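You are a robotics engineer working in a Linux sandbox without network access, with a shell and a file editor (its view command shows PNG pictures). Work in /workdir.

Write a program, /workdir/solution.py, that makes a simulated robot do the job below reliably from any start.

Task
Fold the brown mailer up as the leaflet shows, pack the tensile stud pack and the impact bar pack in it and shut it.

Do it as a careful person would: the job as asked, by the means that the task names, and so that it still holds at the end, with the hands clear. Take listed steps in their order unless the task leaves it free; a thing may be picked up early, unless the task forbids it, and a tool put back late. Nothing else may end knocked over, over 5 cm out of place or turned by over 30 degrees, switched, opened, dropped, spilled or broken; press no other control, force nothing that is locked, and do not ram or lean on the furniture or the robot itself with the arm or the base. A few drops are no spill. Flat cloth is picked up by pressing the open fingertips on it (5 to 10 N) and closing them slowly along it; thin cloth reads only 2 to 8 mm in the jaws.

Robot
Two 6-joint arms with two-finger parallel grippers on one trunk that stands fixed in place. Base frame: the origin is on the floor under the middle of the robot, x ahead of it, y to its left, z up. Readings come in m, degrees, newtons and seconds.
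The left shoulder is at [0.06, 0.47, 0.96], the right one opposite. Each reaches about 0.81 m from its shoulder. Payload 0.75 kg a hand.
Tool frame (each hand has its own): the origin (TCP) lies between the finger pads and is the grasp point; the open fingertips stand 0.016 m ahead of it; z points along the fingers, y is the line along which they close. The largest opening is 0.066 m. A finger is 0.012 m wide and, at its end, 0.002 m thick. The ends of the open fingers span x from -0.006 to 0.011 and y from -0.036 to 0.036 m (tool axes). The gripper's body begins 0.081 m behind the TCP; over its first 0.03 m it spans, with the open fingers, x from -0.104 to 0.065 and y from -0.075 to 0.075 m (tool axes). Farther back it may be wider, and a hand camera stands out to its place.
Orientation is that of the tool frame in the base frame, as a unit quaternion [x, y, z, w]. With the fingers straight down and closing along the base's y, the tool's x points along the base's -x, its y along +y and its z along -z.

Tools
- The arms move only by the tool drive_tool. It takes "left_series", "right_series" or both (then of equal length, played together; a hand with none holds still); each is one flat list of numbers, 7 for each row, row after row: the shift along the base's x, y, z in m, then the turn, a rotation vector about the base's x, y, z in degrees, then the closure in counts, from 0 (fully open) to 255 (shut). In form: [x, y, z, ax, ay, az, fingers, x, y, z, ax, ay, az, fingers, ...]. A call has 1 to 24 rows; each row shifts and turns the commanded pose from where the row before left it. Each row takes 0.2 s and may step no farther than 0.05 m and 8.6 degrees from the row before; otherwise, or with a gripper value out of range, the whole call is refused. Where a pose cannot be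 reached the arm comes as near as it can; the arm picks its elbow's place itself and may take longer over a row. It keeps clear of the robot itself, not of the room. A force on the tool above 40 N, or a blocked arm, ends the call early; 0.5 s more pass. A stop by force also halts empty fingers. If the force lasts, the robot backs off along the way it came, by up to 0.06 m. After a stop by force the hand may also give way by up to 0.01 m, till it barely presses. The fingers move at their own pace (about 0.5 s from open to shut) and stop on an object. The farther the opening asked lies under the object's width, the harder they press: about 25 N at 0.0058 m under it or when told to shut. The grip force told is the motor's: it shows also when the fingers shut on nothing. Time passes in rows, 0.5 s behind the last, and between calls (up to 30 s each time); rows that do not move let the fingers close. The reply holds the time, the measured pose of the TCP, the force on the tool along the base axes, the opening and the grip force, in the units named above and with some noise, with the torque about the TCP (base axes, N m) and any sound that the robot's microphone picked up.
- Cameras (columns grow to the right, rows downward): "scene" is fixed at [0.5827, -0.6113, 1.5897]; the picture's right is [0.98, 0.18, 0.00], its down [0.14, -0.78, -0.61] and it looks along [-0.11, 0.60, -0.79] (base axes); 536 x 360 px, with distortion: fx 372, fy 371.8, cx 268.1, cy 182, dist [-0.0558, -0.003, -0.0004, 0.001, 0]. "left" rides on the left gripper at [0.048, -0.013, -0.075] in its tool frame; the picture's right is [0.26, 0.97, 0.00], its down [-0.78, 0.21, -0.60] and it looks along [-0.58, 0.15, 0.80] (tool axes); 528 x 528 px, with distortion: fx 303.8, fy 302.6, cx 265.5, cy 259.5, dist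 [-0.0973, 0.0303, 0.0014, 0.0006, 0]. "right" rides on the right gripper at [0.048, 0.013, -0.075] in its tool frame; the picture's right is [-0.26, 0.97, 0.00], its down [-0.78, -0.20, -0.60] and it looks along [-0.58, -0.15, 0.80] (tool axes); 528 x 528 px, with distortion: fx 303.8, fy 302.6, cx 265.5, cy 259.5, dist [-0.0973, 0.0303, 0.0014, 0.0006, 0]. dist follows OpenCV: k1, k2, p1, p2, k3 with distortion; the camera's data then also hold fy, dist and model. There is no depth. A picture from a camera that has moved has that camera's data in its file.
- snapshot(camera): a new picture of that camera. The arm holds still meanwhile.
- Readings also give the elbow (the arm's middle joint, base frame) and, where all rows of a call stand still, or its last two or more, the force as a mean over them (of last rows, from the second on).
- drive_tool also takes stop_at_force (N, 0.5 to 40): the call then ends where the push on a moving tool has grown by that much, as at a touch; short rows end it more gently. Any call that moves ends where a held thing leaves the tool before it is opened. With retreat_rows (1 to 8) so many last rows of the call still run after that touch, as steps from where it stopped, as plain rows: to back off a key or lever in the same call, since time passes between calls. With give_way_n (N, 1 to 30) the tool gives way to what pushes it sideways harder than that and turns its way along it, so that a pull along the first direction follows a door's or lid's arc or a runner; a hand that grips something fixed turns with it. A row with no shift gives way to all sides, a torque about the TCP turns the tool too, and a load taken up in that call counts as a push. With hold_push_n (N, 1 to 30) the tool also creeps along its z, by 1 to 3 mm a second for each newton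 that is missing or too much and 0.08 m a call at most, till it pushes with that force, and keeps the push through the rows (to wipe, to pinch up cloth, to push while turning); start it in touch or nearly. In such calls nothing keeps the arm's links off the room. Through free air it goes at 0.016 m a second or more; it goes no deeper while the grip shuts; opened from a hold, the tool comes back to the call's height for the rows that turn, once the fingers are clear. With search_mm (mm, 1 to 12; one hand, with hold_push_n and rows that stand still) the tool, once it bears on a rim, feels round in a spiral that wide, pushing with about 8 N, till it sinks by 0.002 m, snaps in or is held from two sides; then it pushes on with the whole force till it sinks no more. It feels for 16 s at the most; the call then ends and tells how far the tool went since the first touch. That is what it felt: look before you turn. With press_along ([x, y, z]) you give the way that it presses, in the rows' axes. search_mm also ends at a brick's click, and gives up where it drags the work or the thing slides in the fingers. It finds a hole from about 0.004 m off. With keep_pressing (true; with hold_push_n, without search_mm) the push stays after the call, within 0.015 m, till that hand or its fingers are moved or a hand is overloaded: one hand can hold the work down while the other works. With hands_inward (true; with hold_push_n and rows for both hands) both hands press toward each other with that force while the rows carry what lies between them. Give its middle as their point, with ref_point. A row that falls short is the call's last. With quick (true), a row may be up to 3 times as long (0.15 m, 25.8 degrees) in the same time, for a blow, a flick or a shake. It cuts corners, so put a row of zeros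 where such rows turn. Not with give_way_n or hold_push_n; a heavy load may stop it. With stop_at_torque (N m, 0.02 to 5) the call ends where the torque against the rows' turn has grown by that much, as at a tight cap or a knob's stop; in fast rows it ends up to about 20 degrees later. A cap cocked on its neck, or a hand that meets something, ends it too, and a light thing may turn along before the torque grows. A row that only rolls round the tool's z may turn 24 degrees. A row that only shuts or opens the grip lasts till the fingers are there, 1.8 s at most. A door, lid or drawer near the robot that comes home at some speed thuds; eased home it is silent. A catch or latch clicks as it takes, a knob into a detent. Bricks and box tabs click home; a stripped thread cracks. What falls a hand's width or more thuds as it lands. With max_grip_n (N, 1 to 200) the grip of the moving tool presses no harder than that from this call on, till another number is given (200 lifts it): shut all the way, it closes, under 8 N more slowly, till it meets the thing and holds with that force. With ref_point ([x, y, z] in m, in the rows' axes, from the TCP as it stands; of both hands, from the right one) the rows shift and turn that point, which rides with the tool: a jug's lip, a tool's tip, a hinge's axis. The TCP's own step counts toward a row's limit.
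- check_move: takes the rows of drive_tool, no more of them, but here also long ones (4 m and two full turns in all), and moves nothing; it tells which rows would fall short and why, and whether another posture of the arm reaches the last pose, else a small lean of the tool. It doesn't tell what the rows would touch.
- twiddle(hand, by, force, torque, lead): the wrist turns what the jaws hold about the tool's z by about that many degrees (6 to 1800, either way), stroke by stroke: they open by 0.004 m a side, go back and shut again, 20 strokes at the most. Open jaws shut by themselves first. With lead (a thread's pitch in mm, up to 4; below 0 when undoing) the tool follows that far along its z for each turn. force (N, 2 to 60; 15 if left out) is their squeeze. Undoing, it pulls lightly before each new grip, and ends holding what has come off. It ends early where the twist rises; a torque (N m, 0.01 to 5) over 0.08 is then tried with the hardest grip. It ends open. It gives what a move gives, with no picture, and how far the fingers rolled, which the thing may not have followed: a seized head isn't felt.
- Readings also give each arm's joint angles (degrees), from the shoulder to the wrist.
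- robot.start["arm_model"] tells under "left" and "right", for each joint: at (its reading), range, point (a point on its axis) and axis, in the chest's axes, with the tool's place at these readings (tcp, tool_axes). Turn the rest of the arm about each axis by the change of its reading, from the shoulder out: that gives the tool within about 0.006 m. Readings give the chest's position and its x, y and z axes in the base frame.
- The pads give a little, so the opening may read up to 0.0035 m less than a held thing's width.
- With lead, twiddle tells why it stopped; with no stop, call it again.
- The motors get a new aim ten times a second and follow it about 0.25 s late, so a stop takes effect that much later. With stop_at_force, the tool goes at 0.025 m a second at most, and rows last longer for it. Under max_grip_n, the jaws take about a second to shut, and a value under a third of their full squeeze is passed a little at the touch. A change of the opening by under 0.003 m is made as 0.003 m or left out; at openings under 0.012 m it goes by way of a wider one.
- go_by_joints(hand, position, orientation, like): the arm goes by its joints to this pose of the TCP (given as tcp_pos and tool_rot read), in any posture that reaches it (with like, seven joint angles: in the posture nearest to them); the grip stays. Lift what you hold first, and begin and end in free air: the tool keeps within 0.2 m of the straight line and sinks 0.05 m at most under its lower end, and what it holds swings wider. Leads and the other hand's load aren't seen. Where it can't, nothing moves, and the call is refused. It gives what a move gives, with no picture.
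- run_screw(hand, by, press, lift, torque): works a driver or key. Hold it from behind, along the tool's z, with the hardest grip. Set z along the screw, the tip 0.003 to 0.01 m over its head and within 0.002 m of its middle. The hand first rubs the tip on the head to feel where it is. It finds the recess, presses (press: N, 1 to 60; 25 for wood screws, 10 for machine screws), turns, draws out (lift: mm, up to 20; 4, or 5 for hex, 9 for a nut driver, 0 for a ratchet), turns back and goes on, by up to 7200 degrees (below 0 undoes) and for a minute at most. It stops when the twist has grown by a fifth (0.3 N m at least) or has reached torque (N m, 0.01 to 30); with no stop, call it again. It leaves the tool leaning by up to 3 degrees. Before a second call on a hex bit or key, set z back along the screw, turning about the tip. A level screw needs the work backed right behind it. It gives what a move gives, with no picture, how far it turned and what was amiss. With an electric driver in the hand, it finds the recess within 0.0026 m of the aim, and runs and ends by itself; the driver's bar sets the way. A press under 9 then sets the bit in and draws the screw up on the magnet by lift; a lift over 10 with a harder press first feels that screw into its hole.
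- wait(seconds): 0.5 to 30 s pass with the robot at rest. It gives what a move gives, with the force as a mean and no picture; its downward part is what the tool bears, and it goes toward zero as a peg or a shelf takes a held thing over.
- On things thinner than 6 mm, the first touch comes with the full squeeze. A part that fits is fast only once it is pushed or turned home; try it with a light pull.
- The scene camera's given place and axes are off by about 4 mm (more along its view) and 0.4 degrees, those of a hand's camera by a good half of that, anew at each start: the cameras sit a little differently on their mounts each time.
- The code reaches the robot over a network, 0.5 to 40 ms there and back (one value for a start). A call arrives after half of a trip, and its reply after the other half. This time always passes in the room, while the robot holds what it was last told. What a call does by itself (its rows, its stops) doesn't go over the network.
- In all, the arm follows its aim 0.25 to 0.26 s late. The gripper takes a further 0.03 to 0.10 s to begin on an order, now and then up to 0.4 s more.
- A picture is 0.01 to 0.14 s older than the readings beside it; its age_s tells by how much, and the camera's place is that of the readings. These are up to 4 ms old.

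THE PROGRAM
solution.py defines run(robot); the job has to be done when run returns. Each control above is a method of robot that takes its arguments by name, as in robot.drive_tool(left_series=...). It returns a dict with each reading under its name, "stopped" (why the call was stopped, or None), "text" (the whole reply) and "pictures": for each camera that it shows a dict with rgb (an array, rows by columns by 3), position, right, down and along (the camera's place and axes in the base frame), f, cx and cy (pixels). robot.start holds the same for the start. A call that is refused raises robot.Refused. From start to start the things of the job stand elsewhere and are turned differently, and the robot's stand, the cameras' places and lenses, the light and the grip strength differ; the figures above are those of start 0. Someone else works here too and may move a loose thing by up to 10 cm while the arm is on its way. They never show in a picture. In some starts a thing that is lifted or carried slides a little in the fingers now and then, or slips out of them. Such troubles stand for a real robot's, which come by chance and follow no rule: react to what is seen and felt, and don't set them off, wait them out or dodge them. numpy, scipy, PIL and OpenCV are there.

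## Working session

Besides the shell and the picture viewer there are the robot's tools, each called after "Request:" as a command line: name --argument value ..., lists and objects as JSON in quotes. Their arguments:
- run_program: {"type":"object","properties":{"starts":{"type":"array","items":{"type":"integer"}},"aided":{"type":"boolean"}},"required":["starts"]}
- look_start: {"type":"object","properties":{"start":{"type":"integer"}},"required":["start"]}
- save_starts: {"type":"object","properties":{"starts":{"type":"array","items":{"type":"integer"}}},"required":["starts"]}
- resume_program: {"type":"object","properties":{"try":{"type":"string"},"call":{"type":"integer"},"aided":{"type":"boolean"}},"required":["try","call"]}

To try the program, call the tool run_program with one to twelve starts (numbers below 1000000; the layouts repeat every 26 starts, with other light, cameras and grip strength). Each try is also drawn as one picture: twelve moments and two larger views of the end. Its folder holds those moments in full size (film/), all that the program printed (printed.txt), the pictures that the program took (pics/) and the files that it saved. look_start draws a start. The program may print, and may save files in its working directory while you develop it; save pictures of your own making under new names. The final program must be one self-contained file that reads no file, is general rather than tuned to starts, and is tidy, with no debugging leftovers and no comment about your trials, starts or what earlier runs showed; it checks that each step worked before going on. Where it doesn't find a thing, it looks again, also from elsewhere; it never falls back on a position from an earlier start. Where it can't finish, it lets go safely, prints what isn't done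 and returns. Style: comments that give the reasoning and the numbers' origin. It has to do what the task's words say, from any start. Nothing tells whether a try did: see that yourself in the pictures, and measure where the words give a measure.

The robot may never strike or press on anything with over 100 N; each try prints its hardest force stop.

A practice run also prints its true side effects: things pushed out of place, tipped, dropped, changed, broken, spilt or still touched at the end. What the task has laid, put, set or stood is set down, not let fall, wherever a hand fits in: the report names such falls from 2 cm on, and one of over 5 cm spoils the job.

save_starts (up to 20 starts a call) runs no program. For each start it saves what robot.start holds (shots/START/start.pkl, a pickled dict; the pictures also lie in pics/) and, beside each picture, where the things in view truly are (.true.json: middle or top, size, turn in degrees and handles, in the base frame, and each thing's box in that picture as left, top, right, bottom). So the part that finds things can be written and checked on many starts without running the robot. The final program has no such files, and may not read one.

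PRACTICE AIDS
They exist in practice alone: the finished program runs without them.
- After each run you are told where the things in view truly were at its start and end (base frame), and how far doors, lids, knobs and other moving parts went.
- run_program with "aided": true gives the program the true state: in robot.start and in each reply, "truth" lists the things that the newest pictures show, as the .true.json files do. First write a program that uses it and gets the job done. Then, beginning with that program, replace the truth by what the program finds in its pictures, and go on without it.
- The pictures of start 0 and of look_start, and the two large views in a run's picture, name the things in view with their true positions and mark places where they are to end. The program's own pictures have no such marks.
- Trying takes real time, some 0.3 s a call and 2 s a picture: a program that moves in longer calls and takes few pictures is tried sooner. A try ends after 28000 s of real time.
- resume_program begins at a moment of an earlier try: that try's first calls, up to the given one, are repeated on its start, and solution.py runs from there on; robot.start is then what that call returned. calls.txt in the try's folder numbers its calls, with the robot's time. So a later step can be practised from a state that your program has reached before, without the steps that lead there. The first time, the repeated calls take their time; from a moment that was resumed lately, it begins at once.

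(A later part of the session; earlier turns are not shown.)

```bash
cd /workdir; cat dev/geo.py dev/bot.py
```

```text
import numpy as np, cv2, pickle, json
from scipy.spatial.transform import Rotation as Rot
from scipy.optimize import least_squares
np.set_printoptions(precision=2, suppress=True, linewidth=200)
EX,EY,EZ=np.eye(3)
def unit(v):
    v=np.asarray(v,float); return v/np.linalg.norm(v)
def rv(R): return np.degrees(Rot.from_matrix(R).as_rotvec())
def rot(v): return Rot.from_rotvec(np.radians(v)).as_matrix()
def pose(R=np.eye(3),p=(0,0,0)):
    T=np.eye(4); T[:3,:3]=R; T[:3,3]=p; return T
def inv(T): return pose(T[:3,:3].T,-T[:3,:3].T@T[:3,3])
def ap(T,P): return np.asarray(P,float)@T[:3,:3].T+T[:3,3]
def about(p,v):
    R=rot(v); p=np.asarray(p,float); return pose(R,p-R@p)
def frame(z,y):
    z=unit(z); y=np.asarray(y,float); y=unit(y-z*(y@z)); return np.column_stack([np.cross(y,z),y,z])
DOWN=frame([0,0,-1],[0,1,0])

THICK=2.8
def mirror(half): return half+[(-x,y) for x,y in half[::-1]]
def build_panels():
    P={}
    def add(n,parent,hp,d,poly): P[n]=dict(parent=parent,at=np.array([*hp,0.]),axis=np.cross([*d,0.],EZ),out=np.array([*d,0.]),poly=np.array(poly,float))
    add('base',None,(0,0),(1,0),mirror([(98.3,-61.5),(98.3,61.5)]))
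    add('front','base',(0,-61.5),(0,-1),mirror([(95.3,-61.5),(95.3,-120.4),(10.5,-120.4),(9.1,-115.2),(5.3,-111.3)])+[(0,-110)][:0])
    add('back','base',(0,61.5),(0,1),mirror([(95.3,61.5),(95.3,120.6)]))
    add('lid','back',(0,120.6),(0,1),mirror([(87.3,120.6),(87.3,240.1)]))
    add('tuck','lid',(0,240.1),(0,1),mirror([(82.5,240.1),(82.5,270.6),(80.8,279),(76.1,286.2),(68.9,290.9),(60.5,292.6)]))
    for s,k in((-1,'L'),(1,'R')):
        f=lambda poly,t=1:[(s*x,t*y) for x,y in poly]
        ear=[(94.9,64.3),(149,64.3),(152.5,68),(152.5,102.5),(128,116.5),(94.9,118.7)]
        add('fear'+k,'front',(s*94.9,-90),(s,0),f(ear,-1))
        add('bear'+k,'back',(s*94.9,90),(s,0),f(ear))
        add('outer'+k,'base',(s*98.3,0),(s,0),f([(98.3,-63),(157.4,-63),(157.4,63),(98.3,63)]))
        add('top'+k,'outer'+k,(s*157.4,0),(s,0),f([(157.4,-59.7),(164.1,-59.7),(164.1,59.7),(157.4,59.7)]))
        add('inner'+k,'top'+k,(s*164.1,0),(s,0),f([(164.1,-59.7),(221.7,-56.5),(221.7,56.5),(164.1,59.7)]))
        add('wing'+k,'lid',(s*87,180),(s,0),f([(87,123),(100,125),(110,131.5),(120,142.5),(130,157.5),(137.2,173),(137.2,215.8),(87,233.7)]))
    return P
PANELS=build_panels(); NAMES=list(PANELS); HINGES=NAMES[1:]
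SLOTS=[np.array([(s*89.6,t*19.6),(s*93.7,t*19.6),(s*93.7,t*44.8),(s*89.6,t*44.8)]) for s in(-1,1) for t in(-1,1)]
def panel_poses(B,ang):
    T={'base':B}
    for n in HINGES:
        p=PANELS[n]; T[n]=T[p['parent']]@about(p['at'],p['axis']*ang.get(n,0.))
    return T
class Cam:
    def __init__(s,pic):
        s.rgb=pic['rgb']; R=np.column_stack([pic['right'],pic['down'],pic['along']]); U,_,V=np.linalg.svd(R)
        s.T0=pose(U@V,np.array(pic['position'])*1000); s.T=s.T0.copy()
        s.K=np.array([[pic['f'],0,pic['cx']],[0,pic.get('fy',pic['f']),pic['cy']],[0,0,1.]]); s.dist=np.array(pic.get('dist',np.zeros(5)),float)
    def px(s,P):
        Q=ap(inv(s.T),P); z=np.maximum(Q[...,2],1e-3); x=Q[...,0]/z; y=Q[...,1]/z; r=x*x+y*y; k1,k2,p1,p2,k3=s.dist
        r=np.minimum(r,2.5); g=1+k1*r+k2*r*r+k3*r**3
        return np.stack([s.K[0,0]*(x*g+2*p1*x*y+p2*(r+2*x*x))+s.K[0,2],s.K[1,1]*(y*g+p1*(r+2*y*y)+2*p2*x*y)+s.K[1,2]],-1)
    def rays(s,uv):
        q=cv2.undistortPoints(np.asarray(uv,float).reshape(-1,1,2),s.K,s.dist).reshape(-1,2)
        return np.c_[q,np.ones(len(q))]@s.T[:3,:3].T
def flat_samples(step=5.):
    out=[]
    def free(m,n,me):
        q=m+n*1.2
        return not any(cv2.pointPolygonTest(p['poly'].astype(np.float32),tuple(q),True)>-3 for k,p in PANELS.items() if k!=me)
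    for name,p in PANELS.items():
        poly=p['poly']; sg=np.sign(cv2.contourArea(poly.astype(np.float32),True))
        for a,b in zip(poly,np.roll(poly,-1,0)):
            L=np.linalg.norm(b-a); t=(b-a)/L; n=sg*np.array([t[1],-t[0]]); k=max(1,int(L/step))
            for u in (np.arange(k)+.5)/k:
                m=a+u*(b-a)
                if free(m,n,name) and not(name[:5]=='inner' and abs(n[0])>.9 and 18<abs(m[1])<47): out.append((*m,*n))
    for poly in SLOTS:
        sg=-np.sign(cv2.contourArea(poly.astype(np.float32),True))
        for a,b in zip(poly,np.roll(poly,-1,0)):
            L=np.linalg.norm(b-a); t=(b-a)/L; n=sg*np.array([t[1],-t[0]]); k=max(1,int(L/step))
            for u in (np.arange(k)+.5)/k: out.append((*(a+u*(b-a)),*n))
    return np.array(out)
FLAT=flat_samples()
def samp(im,uv): return cv2.remap(im,uv[...,0].astype(np.float32),uv[...,1].astype(np.float32),cv2.INTER_LINEAR,borderMode=cv2.BORDER_REPLICATE)
def fit_flat(c,B,ranges=(40,30,20,12,8,5,3,3),dbg=None):
    im=cv2.GaussianBlur(c.rgb.astype(np.float32),(0,0),0.7); S=im.sum(2)
    red=(im[...,0]-0.5*im[...,1]-0.5*im[...,2]); card=red/(S/3+8)
    h,w=S.shape
    for rg in ranges:
        N=np.c_[FLAT[:,2:],0*FLAT[:,0]]@B[:3,:3].T; P=ap(B,np.c_[FLAT[:,:2],0*FLAT[:,0]])
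        side=np.einsum('ij,ij->i',c.T[:3,3]-P,N)>0
        P=P+np.where(side,-1,1)[:,None]*THICK/2*B[:3,2]
        u=c.px(P); t=c.px(P+np.cross(N,B[:3,2]))-u; t/=np.linalg.norm(t,axis=1)[:,None]; n=np.c_[t[:,1],-t[:,0]]
        n*=np.sign(np.einsum('ij,ij->i',c.px(P+N)-u,n))[:,None]
        o=np.arange(-rg-3,rg+3.01,.5); U=u[:,None]+o[None,:,None]*n[:,None]
        pc=samp(card,U); pr=samp(red if rg<6 else card,U); ps=samp(S,U)
        g=pr[:,:-2]-pr[:,2:]; ok=(pc[:,:-12]>0.17)&(pc[:,12:]<0.1)&(ps[:,12:]>0.28*ps[:,:-12])
        g=g[:,5:-5]*ok; k=g.argmax(1); i=np.arange(len(k)); kk=np.clip(k,1,g.shape[1]-2)
        gw=np.stack([g[i,kk-1],g[i,kk],g[i,kk+1]],1); d=o[6:-6][kk]+.5*np.clip((gw[:,0]-gw[:,2])/(2*(gw[:,0]-2*gw[:,1]+gw[:,2])-1e-9),-1,1)
        good=(g[i,k]>0)&(u>4).all(1)&(u[:,0]<w-5)&(u[:,1]<h-5)
        Pg,ng,tg=P[good],n[good],u[good]+d[good,None]*n[good]; T=c.T.copy()
        def res(x):
            c.T=pose(rot(x[3:])@T[:3,:3],T[:3,3]+x[:3])
            return np.r_[np.einsum('ij,ij->i',c.px(Pg)-tg,ng),(c.T[:3,3]-c.T0[:3,3])/10*rg/5,rv(c.T[:3,:3]@c.T0[:3,:3].T)/4*rg/5]
        r=least_squares(res,np.zeros(6),loss='cauchy',f_scale=max(.5,rg/6)); e=res(r.x)[:-6]
    if dbg is not None:
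        v=c.rgb[:,:,::-1].copy()
        for q in np.clip(c.px(P),-9,999): cv2.circle(v,(int(round(q[0])),int(round(q[1]))),0,(255,0,0),-1)
        for q,ee in zip(tg,e): cv2.circle(v,(int(round(q[0])),int(round(q[1]))),1,(0,255,0) if abs(ee)<1 else (0,0,255),-1)
        dbg.append(v)
    return (abs(e)<1).sum(),np.median(abs(e)),(P[good],ng,tg,e,good)
class Chain:
    def __init__(s,m,chest=(0,0,960.)):
        j=[0,1,3,4,5,6]; s.at=np.array(m['at'])[j]; s.lim=np.array(m['range'])[j]
        s.pt=np.array(m['point'])[j]*1000+chest; s.ax=np.array([unit(m['axis'][k]) for k in j])
        U,_,V=np.linalg.svd(np.array(m['tool_axes']).T); s.T0=pose(U@V,np.array(m['tcp'])*1000+chest)
    def fk(s,q,full=False):
        T=np.eye(4); pts=[]; axs=[]
        for p,a,d in zip(s.pt,s.ax,q-s.at):
            pts.append(ap(T,p)); axs.append(T[:3,:3]@a); T=T@about(p,a*d)
        return (T@s.T0,np.array(pts),np.array(axs)) if full else T@s.T0
    def jac(s,q):
        T,p,a=s.fk(q,True); return T,np.vstack([np.cross(a,T[:3,3]-p).T*np.pi/180,a.T])
    def ik(s,T,q):
        q=np.array(q,float)
        for _ in range(60):
            A,J=s.jac(q); e=np.r_[(T-A)[:3,3],rv(T[:3,:3]@A[:3,:3].T)]
            if abs(e).max()<1e-3: break
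            d=np.linalg.solve(J.T@J+1e-4*np.eye(6),J.T@e); q+=d/max(1,abs(d).max()/15)
        return q,abs(e).max()
    def grav(s,q):
        T,p,a=s.fk(q,True); u=unit(p[2]-p[1])
        L=[(p[1]+226*u-24*np.cross(a[1],u),.8,1),(p[2]+(p[4]-p[2])*.49,1.11,2),(ap(T,[0,0,-106]),1.12,5)]
        return sum(np.einsum('ij,ij->i',np.cross(c-p,-EZ*9.81e-3*m),a)*(np.arange(6)<=last) for c,m,last in L)
HANDS=('left','right'); JI=[0,1,3,4,5,6]
SHORT={'front wall':'front','back wall':'back','lid':'lid','tuck flap':'tuck'}
for s_,k_ in(('left','L'),('right','R')):
    SHORT.update({s_+' front ear':'fear'+k_,s_+' back ear':'bear'+k_,s_+' outer wall':'outer'+k_,s_+' wall top':'top'+k_,s_+' inner wall':'inner'+k_,s_+' lid wing':'wing'+k_})
TIP=np.array([4.5,0,16.]); DELTA=np.array([.2,.85,.55,.25,.15,.4])
KP=np.array([1.45,4.6,4.3,.5,1.25,.2])
SH={'left':np.array([60,470,960.]),'right':np.array([60,-470,960.])}
LOGF=open('log.txt','w')
def log(*a): print(*a,file=LOGF,flush=True)
def interp(A,B,u): return pose(rot(rv(B[:3,:3]@A[:3,:3].T)*u)@A[:3,:3],A[:3,3]+u*(B-A)[:3,3])
def at(p,z,y,tip=TIP):
    R=frame(z,y); return pose(R,np.asarray(p,float)-R@tip)
def dirn(az,el):
    a,e=np.radians([az,el]); return np.array([np.cos(a)*np.cos(e),np.sin(a)*np.cos(e),-np.sin(e)])
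def cnt(w): return float(np.clip(255*(1-w/66),0,255))
def hor(az): return dirn(az,0)
SAG=np.array([0,.118,.132,.36,.36,0]); F0=np.array([.305,.219,.391,.111,.096,.324]); F1=np.array([0,.4,.11,.3,.26,0])
class Stop(Exception): pass
class Arm:
    pt=TIP
    def __init__(s,h,st):
        s.h=h; s.ch=Chain(st['arm_model'][h]); s.off=np.zeros(6); s.s=np.zeros(6); s.read(st)
        s.cmd=s.Tr.copy(); s.qd=s.q.copy(); s.qc=s.q.copy(); s.g=0; s.HE=inv(s.Tr)@Cam(st['pictures'][h]).T0; s.he=np.eye(4)
        s.x=np.c_[np.zeros(6),np.ones(6)]; s.P=np.tile(np.diag([.2**2,.15**2]),(6,1,1)); s.f=np.zeros(3); s.qh=s.q.copy(); s.run=np.zeros(6); s.way=0.; s.fr=F0
    def read(s,r):
        h=s.h; s.Tr=pose(Rot.from_quat(r[h+'_tool_rot']).as_matrix(),np.array(r[h+'_tcp_pos'])*1000)
        q=np.array(r[h+'_joint angles'])[JI]; A,J=s.ch.jac(q); W=np.array([10,10,10,15,15,15.])
        e=np.r_[(s.Tr-A)[:3,3],rv(s.Tr[:3,:3]@A[:3,:3].T)]*W; J=J*W[:,None]
        s.q=q+np.linalg.solve(J.T@J+900*np.eye(6),J.T@e); s.F=np.array(r[h+'_contact_force']); s.w=r[h+'_grip_width']*1000
    @property
    def T(s): return s.ch.fk(s.q+s.off)
    @property
    def width(s): return 66*(1-s.g/255)
    @property
    def goal(s): return s.ch.fk(s.qd+s.off)
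    @property
    def force(s):
        T,p,a=s.ch.fk(s.q+s.off,True); J=np.cross(a,ap(T,s.pt)-p)/1000; W=1/(KP*np.array([.15,.5,.4,.3,.25,.3]))
        return s.f+np.linalg.lstsq(J*W[:,None],KP*(s.qd-s.q)*W,rcond=None)[0]
    def row(s,T):
        q,e=s.ch.ik(T,s.qd+s.off); q=q-s.off
        if e>.5 or (q<s.ch.lim[:,0]+1).any() or (q>s.ch.lim[:,1]-1).any(): raise RuntimeError(f'{s.h} unreachable {T[:3,3]} {q} {e}')
        return s.rowq(q)
    def rowq(s,q):
        d=q-s.qh; mv=abs(d)>[.03,.03,.04,.1,.1,.2]; sg=np.where(mv,np.sign(d),s.s)
        s.run=np.where(sg==s.s,s.run,0)+abs(d)*mv; s.s=sg; s.qh=np.where(mv,q,s.qh); s.way+=abs(q-s.qd)[:5].max(); s.qd=q; return s.send()
    def send(s):
        T,p,a=s.ch.fk(s.qd+s.off,True); push=np.einsum('ij,j->i',np.cross(a,ap(T,s.pt)-p),s.f)/1000/KP
        sag=-SAG*s.ch.grav(s.qd+s.off); s.fr=s.s*(F0+F1*abs(sag+push*SAG*KP))
        s.qc=s.qd+sag+s.x[:,0]+s.fr*s.x[:,1]+push; C=s.ch.fk(s.qc); r=[*((C-s.cmd)[:3,3]/1000),*rv(C[:3,:3]@s.cmd[:3,:3].T),s.g]; s.cmd=C; return r
    def learn(s):
        A,G=s.T,s.goal; e=np.linalg.norm(ap(A,TIP)-ap(G,TIP)); er=np.linalg.norm(rv(A[:3,:3]@G[:3,:3].T))
        if e>4 or er>1.8: log('resync',s.h,round(e,1),round(er,1)); s.cmd=s.ch.fk(s.qc+s.q-s.qd); s.qh=s.q.copy(); s.run*=0; return
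        s.P[:,0,0]+=min(s.way,60)*.0005+.0002; s.way=0.
        for j in np.where(s.run>.3)[0]:
            H=np.array([1,s.fr[j]]); K=s.P[j]@H/(H@s.P[j]@H+[.09,.1,.15,.2,.17,.22][j]**2); s.x[j]+=K*np.clip(s.qd[j]-s.q[j],-.8,.8); s.P[j]-=np.outer(K,H@s.P[j])
        s.qh=s.q.copy(); s.run*=0
class Bot:
    holder=None; things={}
    def __init__(s,robot,state=None):
        s.r=robot; s.truth={}; s.ang={}; s.shots=[]; s.hist=[]; s.errs=[]; s.n=0; s.states={}
        if state: s.A,s.n,s.truth,s.ang,s.B0,s.holder=(*state,None)[:6]
        else: s.A={h:Arm(h,robot.start) for h in HANDS}
        s.L,s.R=s.A['left'],s.A['right']; s.take(robot.start,0)
    def take(s,r,n=1):
        s.n+=n
        if 'left_tcp_pos' in r:
            for a in s.A.values(): a.read(r)
        s.fresh=[]
        for t in r.get('truth',[]):
            s.truth[t['name']]=t; k=SHORT.get(t['name'][13:])
            if k: s.ang[k]=t['now']; s.fresh.append(k)
        odd=[l for l in r['text'].split('\n') if not any(k in l for k in('stops so far','time:','_tcp_pos','_tool_rot','_contact_force','_mean force','_ft_torque','_grip_','_joint angles','_elbow','joints allow','chest ','taken'))]
        if odd and n: log('  ODD',s.n,odd)
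        return r
    def mark(s,name):
        s.states[name]=pickle.dumps(([dict(vars(a),ch=vars(a.ch)) for a in s.A.values()],s.n,s.truth,s.ang,s.B0,s.holder)); pickle.dump(s.states,open('states.pkl','wb')); log('MARK',name,'call',s.n)
    @staticmethod
    def restore(robot,run,name):
        D,*rest=pickle.loads(pickle.load(open(f'/workdir/runs/{run}/states.pkl','rb'))[name]); A={}
        for d in D:
            a=Arm.__new__(Arm); vars(a).update(d); a.ch=Chain.__new__(Chain); vars(a.ch).update(d['ch']); A[a.h]=a
        return Bot(robot,(A,*rest))
    def B(s):
        m=s.truth['brown mailer']; c=np.array(m['centre'])*1000+[0,0,.4]; return pose(rot([0,0,m['yaw']]),c)
    def snap(s,c):
        r=s.take(s.r.snapshot(camera=c)); cam=Cam(r['pictures'][c])
        if c in s.A: a=s.A[c]; cam.q=a.q.copy(); cam.T=a.T@a.he@a.HE
        return cam
    def drive(s,rows,**kw):
        A=np.array(list(rows.values()),float); k=np.maximum(np.linalg.norm(A[...,:3],axis=2)/.049,np.linalg.norm(A[...,3:6],axis=2)/8.5).max(0).astype(int)+1
        A[...,:6]/=k[:,None]; rows=dict(zip(rows,np.repeat(A,k,1))); n=k.sum()
        for i in range(0,n,24):
            r=s.take(s.r.drive_tool(**{h+'_series':[float(x) for row in rr[i:i+24] for x in row] for h,rr in rows.items()},**kw))
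            if 'out of reach' in r['text']: raise Stop()
            if r['stopped']:
                log('STOP',s.n,r['stopped']); print('STOP',r['stopped'][:90])
                for a in s.A.values(): a.cmd=a.Tr.copy(); a.qd=a.q.copy(); a.qh=a.q.copy(); a.f=np.zeros(3); a.run*=0
                raise Stop()
        for h in rows: a=s.A[h]; s.hist.append((s.n,h,a.qc.copy(),a.qd.copy(),a.q.copy(),a.s.copy()))
        return r
    def go(s,left=None,right=None,v=150.,w=30.,hold=0,g={},free=True,**kw):
        P={h:[t if isinstance(t,tuple) else (t,None,None) for t in (T if isinstance(T,list) else [T])] for h,T in(('left',left),('right',right)) if T is not None}
        m=max(len(p) for p in P.values()); P={h:p+[p[-1]]*(m-len(p)) for h,p in P.items()}; rows={h:[] for h in P}
        for h in P: s.A[h].g=g.get(h,s.A[h].g)
        for k in range(m):
            S={h:s.A[h].goal for h in P}
            n=max(1,*[int(np.ceil(max(np.linalg.norm(ap(P[h][k][0],TIP)-ap(S[h],TIP))/v,np.linalg.norm(rv(P[h][k][0][:3,:3]@S[h][:3,:3].T))/w)*5-1e-6)) for h in P])
            for h in P:
                a=s.A[h]; T,f,wd=P[h][k]; f0,g0=a.f,a.g; E=pose(p=a.pt)
                for u in (np.arange(n)+1)/n:
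                    if f is not None: a.f=f0+u*(s.B0[:3,:3]@np.array(f,float)-f0)
                    if wd is not None: a.g=g0+u*(cnt(wd)-g0)
                    rows[h].append(a.row(interp(S[h]@E,T@E,u)@inv(E)))
                    if s.holder and s.holder[0] not in P:
                        o=s.A[s.holder[0]]; o.f=-EZ*s.holder[1]-.7*a.f*[1,1,0]; rows.setdefault(o.h,[]).append(o.send())
        for h in rows: rows[h]+=[[0]*6+[s.A[h].g]]*hold
        r=s.drive(rows,**kw)
        if free:
            for h in P: a=s.A[h]; s.errs.append(ap(a.T,TIP)-ap(a.goal,TIP)); a.learn()
        return r
    def settle(s,*hands,tol=1.2,n=3):
        for _ in range(n):
            H=[h for h in hands if np.linalg.norm(ap(s.A[h].T,TIP)-ap(s.A[h].goal,TIP))>tol]
            if not H: break
            s.drive({h:[s.A[h].rowq(s.A[h].qd)] for h in H})
            for h in H: a=s.A[h]; a.run+=.3*(a.run>0); a.learn()
    def sync(s,h):
        a=s.A[h]; T=pose(p=[0,0,10])@a.Tr; s.take(s.r.go_by_joints(hand=h,position=[float(x) for x in T[:3,3]/1000],orientation=[float(x) for x in Rot.from_matrix(T[:3,:3]).as_quat()]))
        a.cmd=T; a.qd=a.q.copy(); a.qh=a.q.copy()
    def press(s,h,f,n=3):
        a=s.A[h]; f0=a.f; rows=[]
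        for k in range(n): a.f=f0+(s.B0[:3,:3]@np.array(f,float)-f0)*(k+1)/n; rows.append(a.send())
        return s.drive({h:rows})
    def grip(s,h,g,n=3,**kw):
        s.A[h].g=g; return s.drive({h:[[0]*6+[g]]*n},**kw)
    def tip(s,h,tip=None): return ap(inv(s.B0)@s.A[h].T,s.A[h].pt if tip is None else tip)
    def say(s,tag,*names,hands=HANDS):
        m=s.truth['brown mailer']; d=ap(inv(s.B0),np.array(m['centre'])*1000)
        log(s.n,tag,*[f'{h[0]} tip {s.tip(h).round(1)} err {(s.tip(h)-ap(inv(s.B0)@s.A[h].goal,s.A[h].pt)).round(1)} P {(s.B0[:3,:3].T@s.A[h].force).round(1)}' for h in hands],'box',d.round(0),m['yaw'],m['tilt'],*[f"{n}={s.ang.get(n)}{'' if n in s.fresh else '?'}" for n in names])
    def calibrate(s,h,views):
        a=s.A[h]; B=s.B0; D=[]
        for T in views:
            s.go(**{h:T},hold=3); c=s.snap(h); n,e,(P,ng,tg,ee,_)=fit_flat(c,B); k=abs(ee)<1.2
            log('cal',h,n,round(e,2),a.q.round(0))
            if n>60 and e<.45: D.append((c,P[k],ng[k],tg[k]))
            def res(x):
                o=[]
                for c,P,n,t in D:
                    c.T=a.ch.fk(c.q+x[:6])@pose(rot(x[9:12]),x[6:9])@a.HE; o.append(np.einsum('ij,ij->i',c.px(P)-t,n))
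                return np.r_[np.concatenate(o)/3,x[:6]/[1,1,1,3,3,3],x[6:9]/1.5,x[9:12]/.2]
            if D:
                r=least_squares(res,np.zeros(12)); a.off=r.x[:6]; a.he=pose(rot(r.x[9:]),r.x[6:9]); log('  ',r.x,'rms',(3*r.fun[:-12].std()).round(2))
def calib_views(b,h):
    B=b.B0; out=[]
    for pb,tilt,lean,roll in ([((20,10,200),0,0,0),((40,0,130),-10,20,40),((20,-30,130),15,-20,-30),((-20,40,110),25,5,-70)] if h=='left' else [((0,-30,200),10,0,0),((0,-70,130),30,20,50),((30,-60,130),30,-20,-50),((0,-30,130),35,5,80)]):
        p=ap(B,pb); d=unit((p-SH[h])*[1,1,0]); side=np.cross(EZ,d)
        for t in range(tilt,70,5):
            T=pose(rot(-side*t+d*lean)@frame(-EZ,side)@rot([0,0,roll]),p); q,e=b.A[h].ch.ik(T,[50,30,70,0,60,0])
            if e<.1 and q[2]>40: break
        out.append(T)
    return out
PARK={'left':pose(DOWN,[330,300,1020]),'right':pose(DOWN,[330,-300,1020])}
def begin(robot):
    b=Bot(robot); b.B0=b.B(); b.sync('left'); b.sync('right'); b.go(**PARK)
    for h in HANDS: b.calibrate(h,calib_views(b,h)); b.go(**{h:PARK[h]})
    b.snap('scene'); b.mark('cal'); return b
```

```bash
cd /workdir; cat dev/plan2.py
```

```text
def spin(axis,deg):
    K=np.cross(np.eye(3),axis); t=np.radians(deg)[...,None,None]; return np.eye(3)+np.sin(t)*K+(1-np.cos(t))*(K@K)
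def arc(c,r,th,out,up=EZ,off=0.):
    t=np.radians(th); e=np.cos(t)*out+np.sin(t)*up; n=np.sin(t)*out-np.cos(t)*up; return np.asarray(c,float)+r*e+off*n
def place(x,y,yaw): return pose(rot([0,0,yaw]),[x,y,741.4])
class Reach:
    def __init__(s,ch):
        T,p,a=ch.fk(np.zeros(6),True); s.ch=ch; s.S=p[1]; s.a=a; s.R0=T[:3,:3]; s.w=ap(inv(T),p[4]); s.er=np.cross(a[1],EZ)
        s.L=np.linalg.norm([p[2]-p[1],p[4]-p[2]],axis=1); s.p0=[np.arctan2(-d[2],d@s.er) for d in(p[2]-p[1],p[4]-p[2])]
        s.E=np.column_stack([a[3],a[4],np.cross(a[3],a[4])])
    def __call__(s,T):
        W=T[:,:3,:3]@s.w+T[:,:3,3]; d=W-s.S; x,y=d@s.er,d@s.a[1]; az=np.degrees(np.arctan2(y,x)); r=np.hypot(x,y); D=np.hypot(r,d[:,2]); l1,l2=s.L
        pit=np.arctan2(-d[:,2],r); p1=pit-np.arccos(np.clip((D*D+l1*l1-l2*l2)/(2*D*l1),-1,1)); p2=pit+np.arccos(np.clip((D*D+l2*l2-l1*l1)/(2*D*l2),-1,1))
        q2=np.degrees(p1-s.p0[0]); q23=np.degrees(p2-s.p0[1]); A=spin(EZ,az); M=s.E.T@np.swapaxes(A@spin(s.a[1],q23),1,2)@T[:,:3,:3]@s.R0.T@s.E
        q=np.column_stack([az*s.a[0][2],q2,q23-q2,*np.degrees([np.arctan2(M[:,1,0],-M[:,2,0]),np.arccos(np.clip(M[:,0,0],-1,1)),np.arctan2(M[:,0,1],M[:,0,2])])])
        elbow=s.S+l1*(np.cos(p1)[:,None]*(A@s.er)-np.sin(p1)[:,None]*EZ)
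        return q,W,elbow,l1+l2-D
FINGER=np.array([(4.5,1.5,12,4),(4.5,4,-2,9),(2,9,-22,15),(-12,13,-46,15),(12,13,-46,15),(0,13,-66,20)],float)
BODY=np.array([(0,y,-88,24) for y in(-56,-20,20,56)]+[(48,0,-77,22),(-45,0,-108,30),(-78,0,-108,30),(0,0,-120,34),(0,0,-160,36),(0,0,-200,36)],float)
FOREARM=np.array([.17,.34,.5,.67,.84,1]); RAD=np.r_[FINGER[:,3],FINGER[:,3],BODY[:,3],[32]*6]; NF=2*len(FINGER)
BOXES=np.array([(0,0,-87.5,25,75,12.5),(45,0,-77,20,28,15),(-64.5,0,-110,39.5,28,29.5),(0,0,-165,32,36,65)],np.float32)
CORNERS=np.array([(x,y,16.) for x in(0,9.5) for y in(-2,2)])
def balls(a,T,w):
    q,W,E,slack=Reach(a.ch)(T); F=FINGER[:,:3]+[0,w/2,0]; C=np.vstack([F,F*[1,-1,1],BODY[:,:3]])
    return np.concatenate([C@np.swapaxes(T[:,:3,:3],1,2)+T[:,None,:3,3],W[:,None]+(E-W)[:,None]*FOREARM[:,None]],1),q,slack
def gap_box(P,T,half,rad=RAD):
    d=abs((P-T[:3,3])@T[:3,:3])-half; return np.linalg.norm(np.maximum(d,0),axis=-1)+np.minimum(d.max(-1),0)-rad
def hand_gaps(T,w,P):
    """least distances of the points P from the fingers and from the gripper's body, for each pose"""
    if not len(P): return np.full((2,len(T)),99.)
    R=T[:,:3,:3].astype(np.float32); P=(P-T[0,:3,3]).astype(np.float32); o=np.einsum('ni,nij->jn',T[:,:3,3]-T[0,:3,3],T[:,:3,:3]).astype(np.float32)
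    x,y,z=[R[:,:,k]@P.T-o[k][:,None] for k in range(3)]; y=abs(y); t=y-np.float32(w/2); a=16-z; f=np.maximum(-t,-a)
    for g in((t-2-.39*a)/1.073,(x-10-.27*a)/1.036,(-x-.5-.42*a)/1.085,np.maximum(t,abs(x))-27,a-97): np.maximum(f,g,out=f)
    body=np.min([np.maximum(np.maximum(abs(x-c[0])-c[3],y-c[4]),abs(z-c[2])-c[5]).min(1) for c in BOXES],0)
    return np.array([f.min(1),body])
def panel_points(poly,step=7.,grid=16.):
    P=[a+(b-a)*u for a,b in zip(poly,np.roll(poly,-1,0)) for u in np.arange(0,1,1/np.ceil(np.linalg.norm(b-a)/step))]; lo,hi=poly.min(0),poly.max(0)
    P+=[(x,y) for x in np.arange(lo[0]+grid/2,hi[0],grid) for y in np.arange(lo[1]+grid/2,hi[1],grid) if cv2.pointPolygonTest(poly.astype(np.float32),(x,y),True)>4]
    return np.c_[P,np.zeros(len(P))]
CLOUD={n:panel_points(p['poly']) for n,p in PANELS.items()}
def card(B,ang,names=HINGES):
    T=panel_poses(np.eye(4),ang); P=np.vstack([np.zeros((0,3))]+[ap(T[n],CLOUD[n]) for n in names]); return ap(B,P[P[:,2]>4])
PLATE=(pose(p=[30,0,810]),np.array([150,600,20.]))
EASY=dict(reach=30,limit=12,wrist=20,plate=25,table=15,things=25,hands=35,body=25,finger=9,touch=12)
def penalty(m): return sum(10*(np.maximum(1-v/EASY[k],0))**2+100*(v<0) for k,v in m.items())
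def margins(b,h,T,w,cloud,touch=(),avoid=None,keep=None,things=None):
    a=b.A[h]; P,q,slack=balls(a,T,w); lim=a.ch.lim; qq=q-a.off
    m=dict(reach=slack-12,limit=np.minimum(qq-lim[:,0],lim[:,1]-qq).min(1)-3,wrist=q[:,4]-10,plate=gap_box(P,*PLATE).min(1)-3,table=(P[:,NF:,2]-RAD[NF:]).min(1)-b.B0[2,3])
    things=list(b.things.values()) if things is None else things
    if things: m['things']=np.min([gap_box(P,*t).min(1) for t in things],0)
    k=np.arange(len(T))
    def prune(n):
        nonlocal k,m,P
        if keep is not None and len(k)>n: i=np.argsort(penalty(m)+keep[k])[:n]; k=k[i]; P=P[i]; m={n_:v[i] for n_,v in m.items()}
    prune(1500)
    if avoid is None: o=b.A[OTHER[h]]; avoid=swept(o,[(o.goal,o.width)])
    if len(avoid):
        Q=P.reshape(-1,3); d=np.sqrt(np.maximum((Q*Q).sum(1)[:,None]+(avoid[:,:3]**2).sum(1)-2*Q@avoid[:,:3].T,0))-avoid[:,3]; m['hands']=(d.min(1).reshape(len(P),-1)-RAD).min(1)
    prune(900); f,body=hand_gaps(T[k],w,cloud)-1.4; ft,bt=hand_gaps(T[k],w,touch)-1.4
    m.update(finger=f,body=np.minimum(body,bt)-2,touch=ft+12)
    return m,q[k],k
OTHER=dict(left='right',right='left')
def swept(a,poses):
    S=np.vstack([np.c_[balls(a,T[None],w)[0][0],RAD] for T,w in poses]); return S[np.unique(np.round(S/[14,14,14,6]),axis=0,return_index=True)[1]]
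def all_orientations(top=72,step=9,roll=15):
    R=[]
    for l in range(0,top+1,step):
        n=max(1,round(360*np.sin(np.radians(l))/step))
        for az in np.arange(n)*360/n: R.append(rot(hor(az+90)*l)@spin(EZ,np.arange(0,360,roll))@DOWN)
    return np.concatenate(R)
ANY=all_orientations()
def tilted(out,lean,side,flip): return rot(np.cross(EZ,out)*lean)@rot(out*side)@frame(-EZ,out*flip)
class At:
    """one waypoint with its choice of tool orientations, in the box frame"""
    def __init__(s,p,R=ANY,w=0.,pt=TIP,n=None,cost=0.,ang={},touch=(),skip=(),back=0.,f=(0,0,0),things=None,B=None):
        s.R=R=np.asarray(R); s.w=w; s.ang=ang; s.touch=touch; s.skip=skip; s.f=np.asarray(f,float); s.things=things; s.cost=cost+np.zeros(len(R)); s.pt=np.broadcast_to(np.asarray(pt,float),(len(R),3))
        s.p=np.asarray(p,float)-back*R[:,:,2]
        if n is not None: s.p=s.p-np.outer((np.einsum('nij,kj,i->nk',R,CORNERS-TIP,n)).max(1),n)
        s.T=np.tile(np.eye(4),(len(R),1,1)); s.T[:,:3,:3]=R; s.T[:,:3,3]=s.p-np.einsum('nij,nj->ni',R,s.pt); s.B=B
class Way:
    """the chosen pose of a waypoint"""
    def __init__(s,at,i,B): s.T=B@at.T[i]; s.R=at.R[i]; s.p=at.p[i]; s.pt=at.pt[i]; s.w=at.w; s.f=at.f; s.ang=at.ang; s.i=i
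def plan(b,h,S,tag='',avoid=None,extra=(),turn=30.,stiff=1.,strict=True,same=False):
    """the chain of orientations through the waypoints S that keeps best clear and turns least"""
    L=[]
    for s in S:
        B=b.B0 if s.B is None else s.B; ang={**b.ang,**s.ang}; names=[n for n in HINGES if n not in s.touch and n not in s.skip]
        m,q,k=margins(b,h,B@s.T,s.w,np.vstack([card(B,ang,names),*extra]),card(B,ang,s.touch),avoid,s.cost,s.things); c=penalty(m)+s.cost[k]; R=s.R[k].reshape(-1,9); prev=None
        if L:
            c0,q0,R0=L[-1][:3]; d=np.degrees(np.arccos(np.clip((R@R0.T-1)/2,-1,1))); dq=np.max([abs(q[:,j,None]-q0[:,j]) for j in(3,5)],0)
            t=c0+200*(dq>60)+(1e4*(k[:,None]!=L[-1][4]) if same else stiff*(d/12)**2+(dq/40)**2+200*(d>turn)); prev=t.argmin(1); c=c+t.min(1)
        L.append((c,q,R,prev,k,m,B))
    i=L[-1][0].argmin(); total=L[-1][0][i]; out=[]; low={}
    for s,(c,q,R,prev,k,m,B) in zip(S[::-1],L[::-1]):
        out.insert(0,Way(s,k[i],B)); out[0].q=q[i]
        out[0].low={n:round(v[i]) for n,v in m.items() if v[i]<EASY[n]*.6}
        for n,v in m.items(): low[n]=min(low.get(n,99),v[i])
        if prev is not None: i=prev[i]
    b.last=total-sum(s.cost[w.i] for s,w in zip(S,out))*0; b.low={k:round(v) for k,v in low.items() if v<EASY[k]*.6}
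    if tag: log('plan',tag,h,round(total),b.low)
    if strict and total>=100+10*len(S): raise Stop()
    return out
def travel(b,h,T,w=None,v=45.,extra=()):
    a=b.A[h]; rc=Reach(a.ch); q0=a.qd+a.off; q1=a.ch.ik(T,rc(T[None])[0][0])[0]; cloud=np.vstack([card(b.B0,b.ang),*extra]); w0=a.width; w=w0 if w is None else w; best=None
    def lifted(T,z,pull):
        p=T[:3,3]; return rc(pose(T[:3,:3],p+[0,0,z]+pull*unit((SH[h]-p)*[1,1,0]))[None])[0][0]
    for cost,z,pull in((0,0,0),(1,60,0),(2,60,80),(2.5,130,40),(3,130,140),(4,200,120),(4.5,60,200),(5,260,200)):
        K=[q0,q1] if z==0 else [q0,lifted(a.goal,z,pull),lifted(T,z,pull),q1]; Q=[]
        for qa,qb in zip(K,K[1:]):
            n=int(np.ceil((abs(qb-qa)*[1.9,1.9,1.5,1.2,1.2,1]).max()/(v/5)*1.3+1e-6)); Q+=list(qa+(qb-qa)*((np.arange(n)+1)/n)[:,None])
        m,*_=margins(b,h,np.array([a.ch.fk(q) for q in Q]),max(w,w0),cloud); m['body']=np.minimum(m['body'],m.pop('finger')); m['floor']=0*m['body']; del m['floor']; c=penalty(m).max()+cost
        if not best or c<best[0]: best=(c,Q,m)
        if best[0]<=cost+.5: break
    if best[0]>8: log('travel',h,{k:round(x.min()) for k,x in best[2].items() if x.min()<EASY[k]*.6})
    a.g=cnt(w); rows=[]
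    for q in best[1]:
        q=q-a.off; A,C=a.ch.fk(a.qd),a.ch.fk(q); n=int(max(np.linalg.norm((A-C)[:3,3])/40,np.linalg.norm(rv(A[:3,:3].T@C[:3,:3]))/7))+1; qa=a.qd
        rows+=[a.rowq(qa+(q-qa)*(k+1)/n) for k in range(n)]
    b.drive({h:rows}); a.learn()
```

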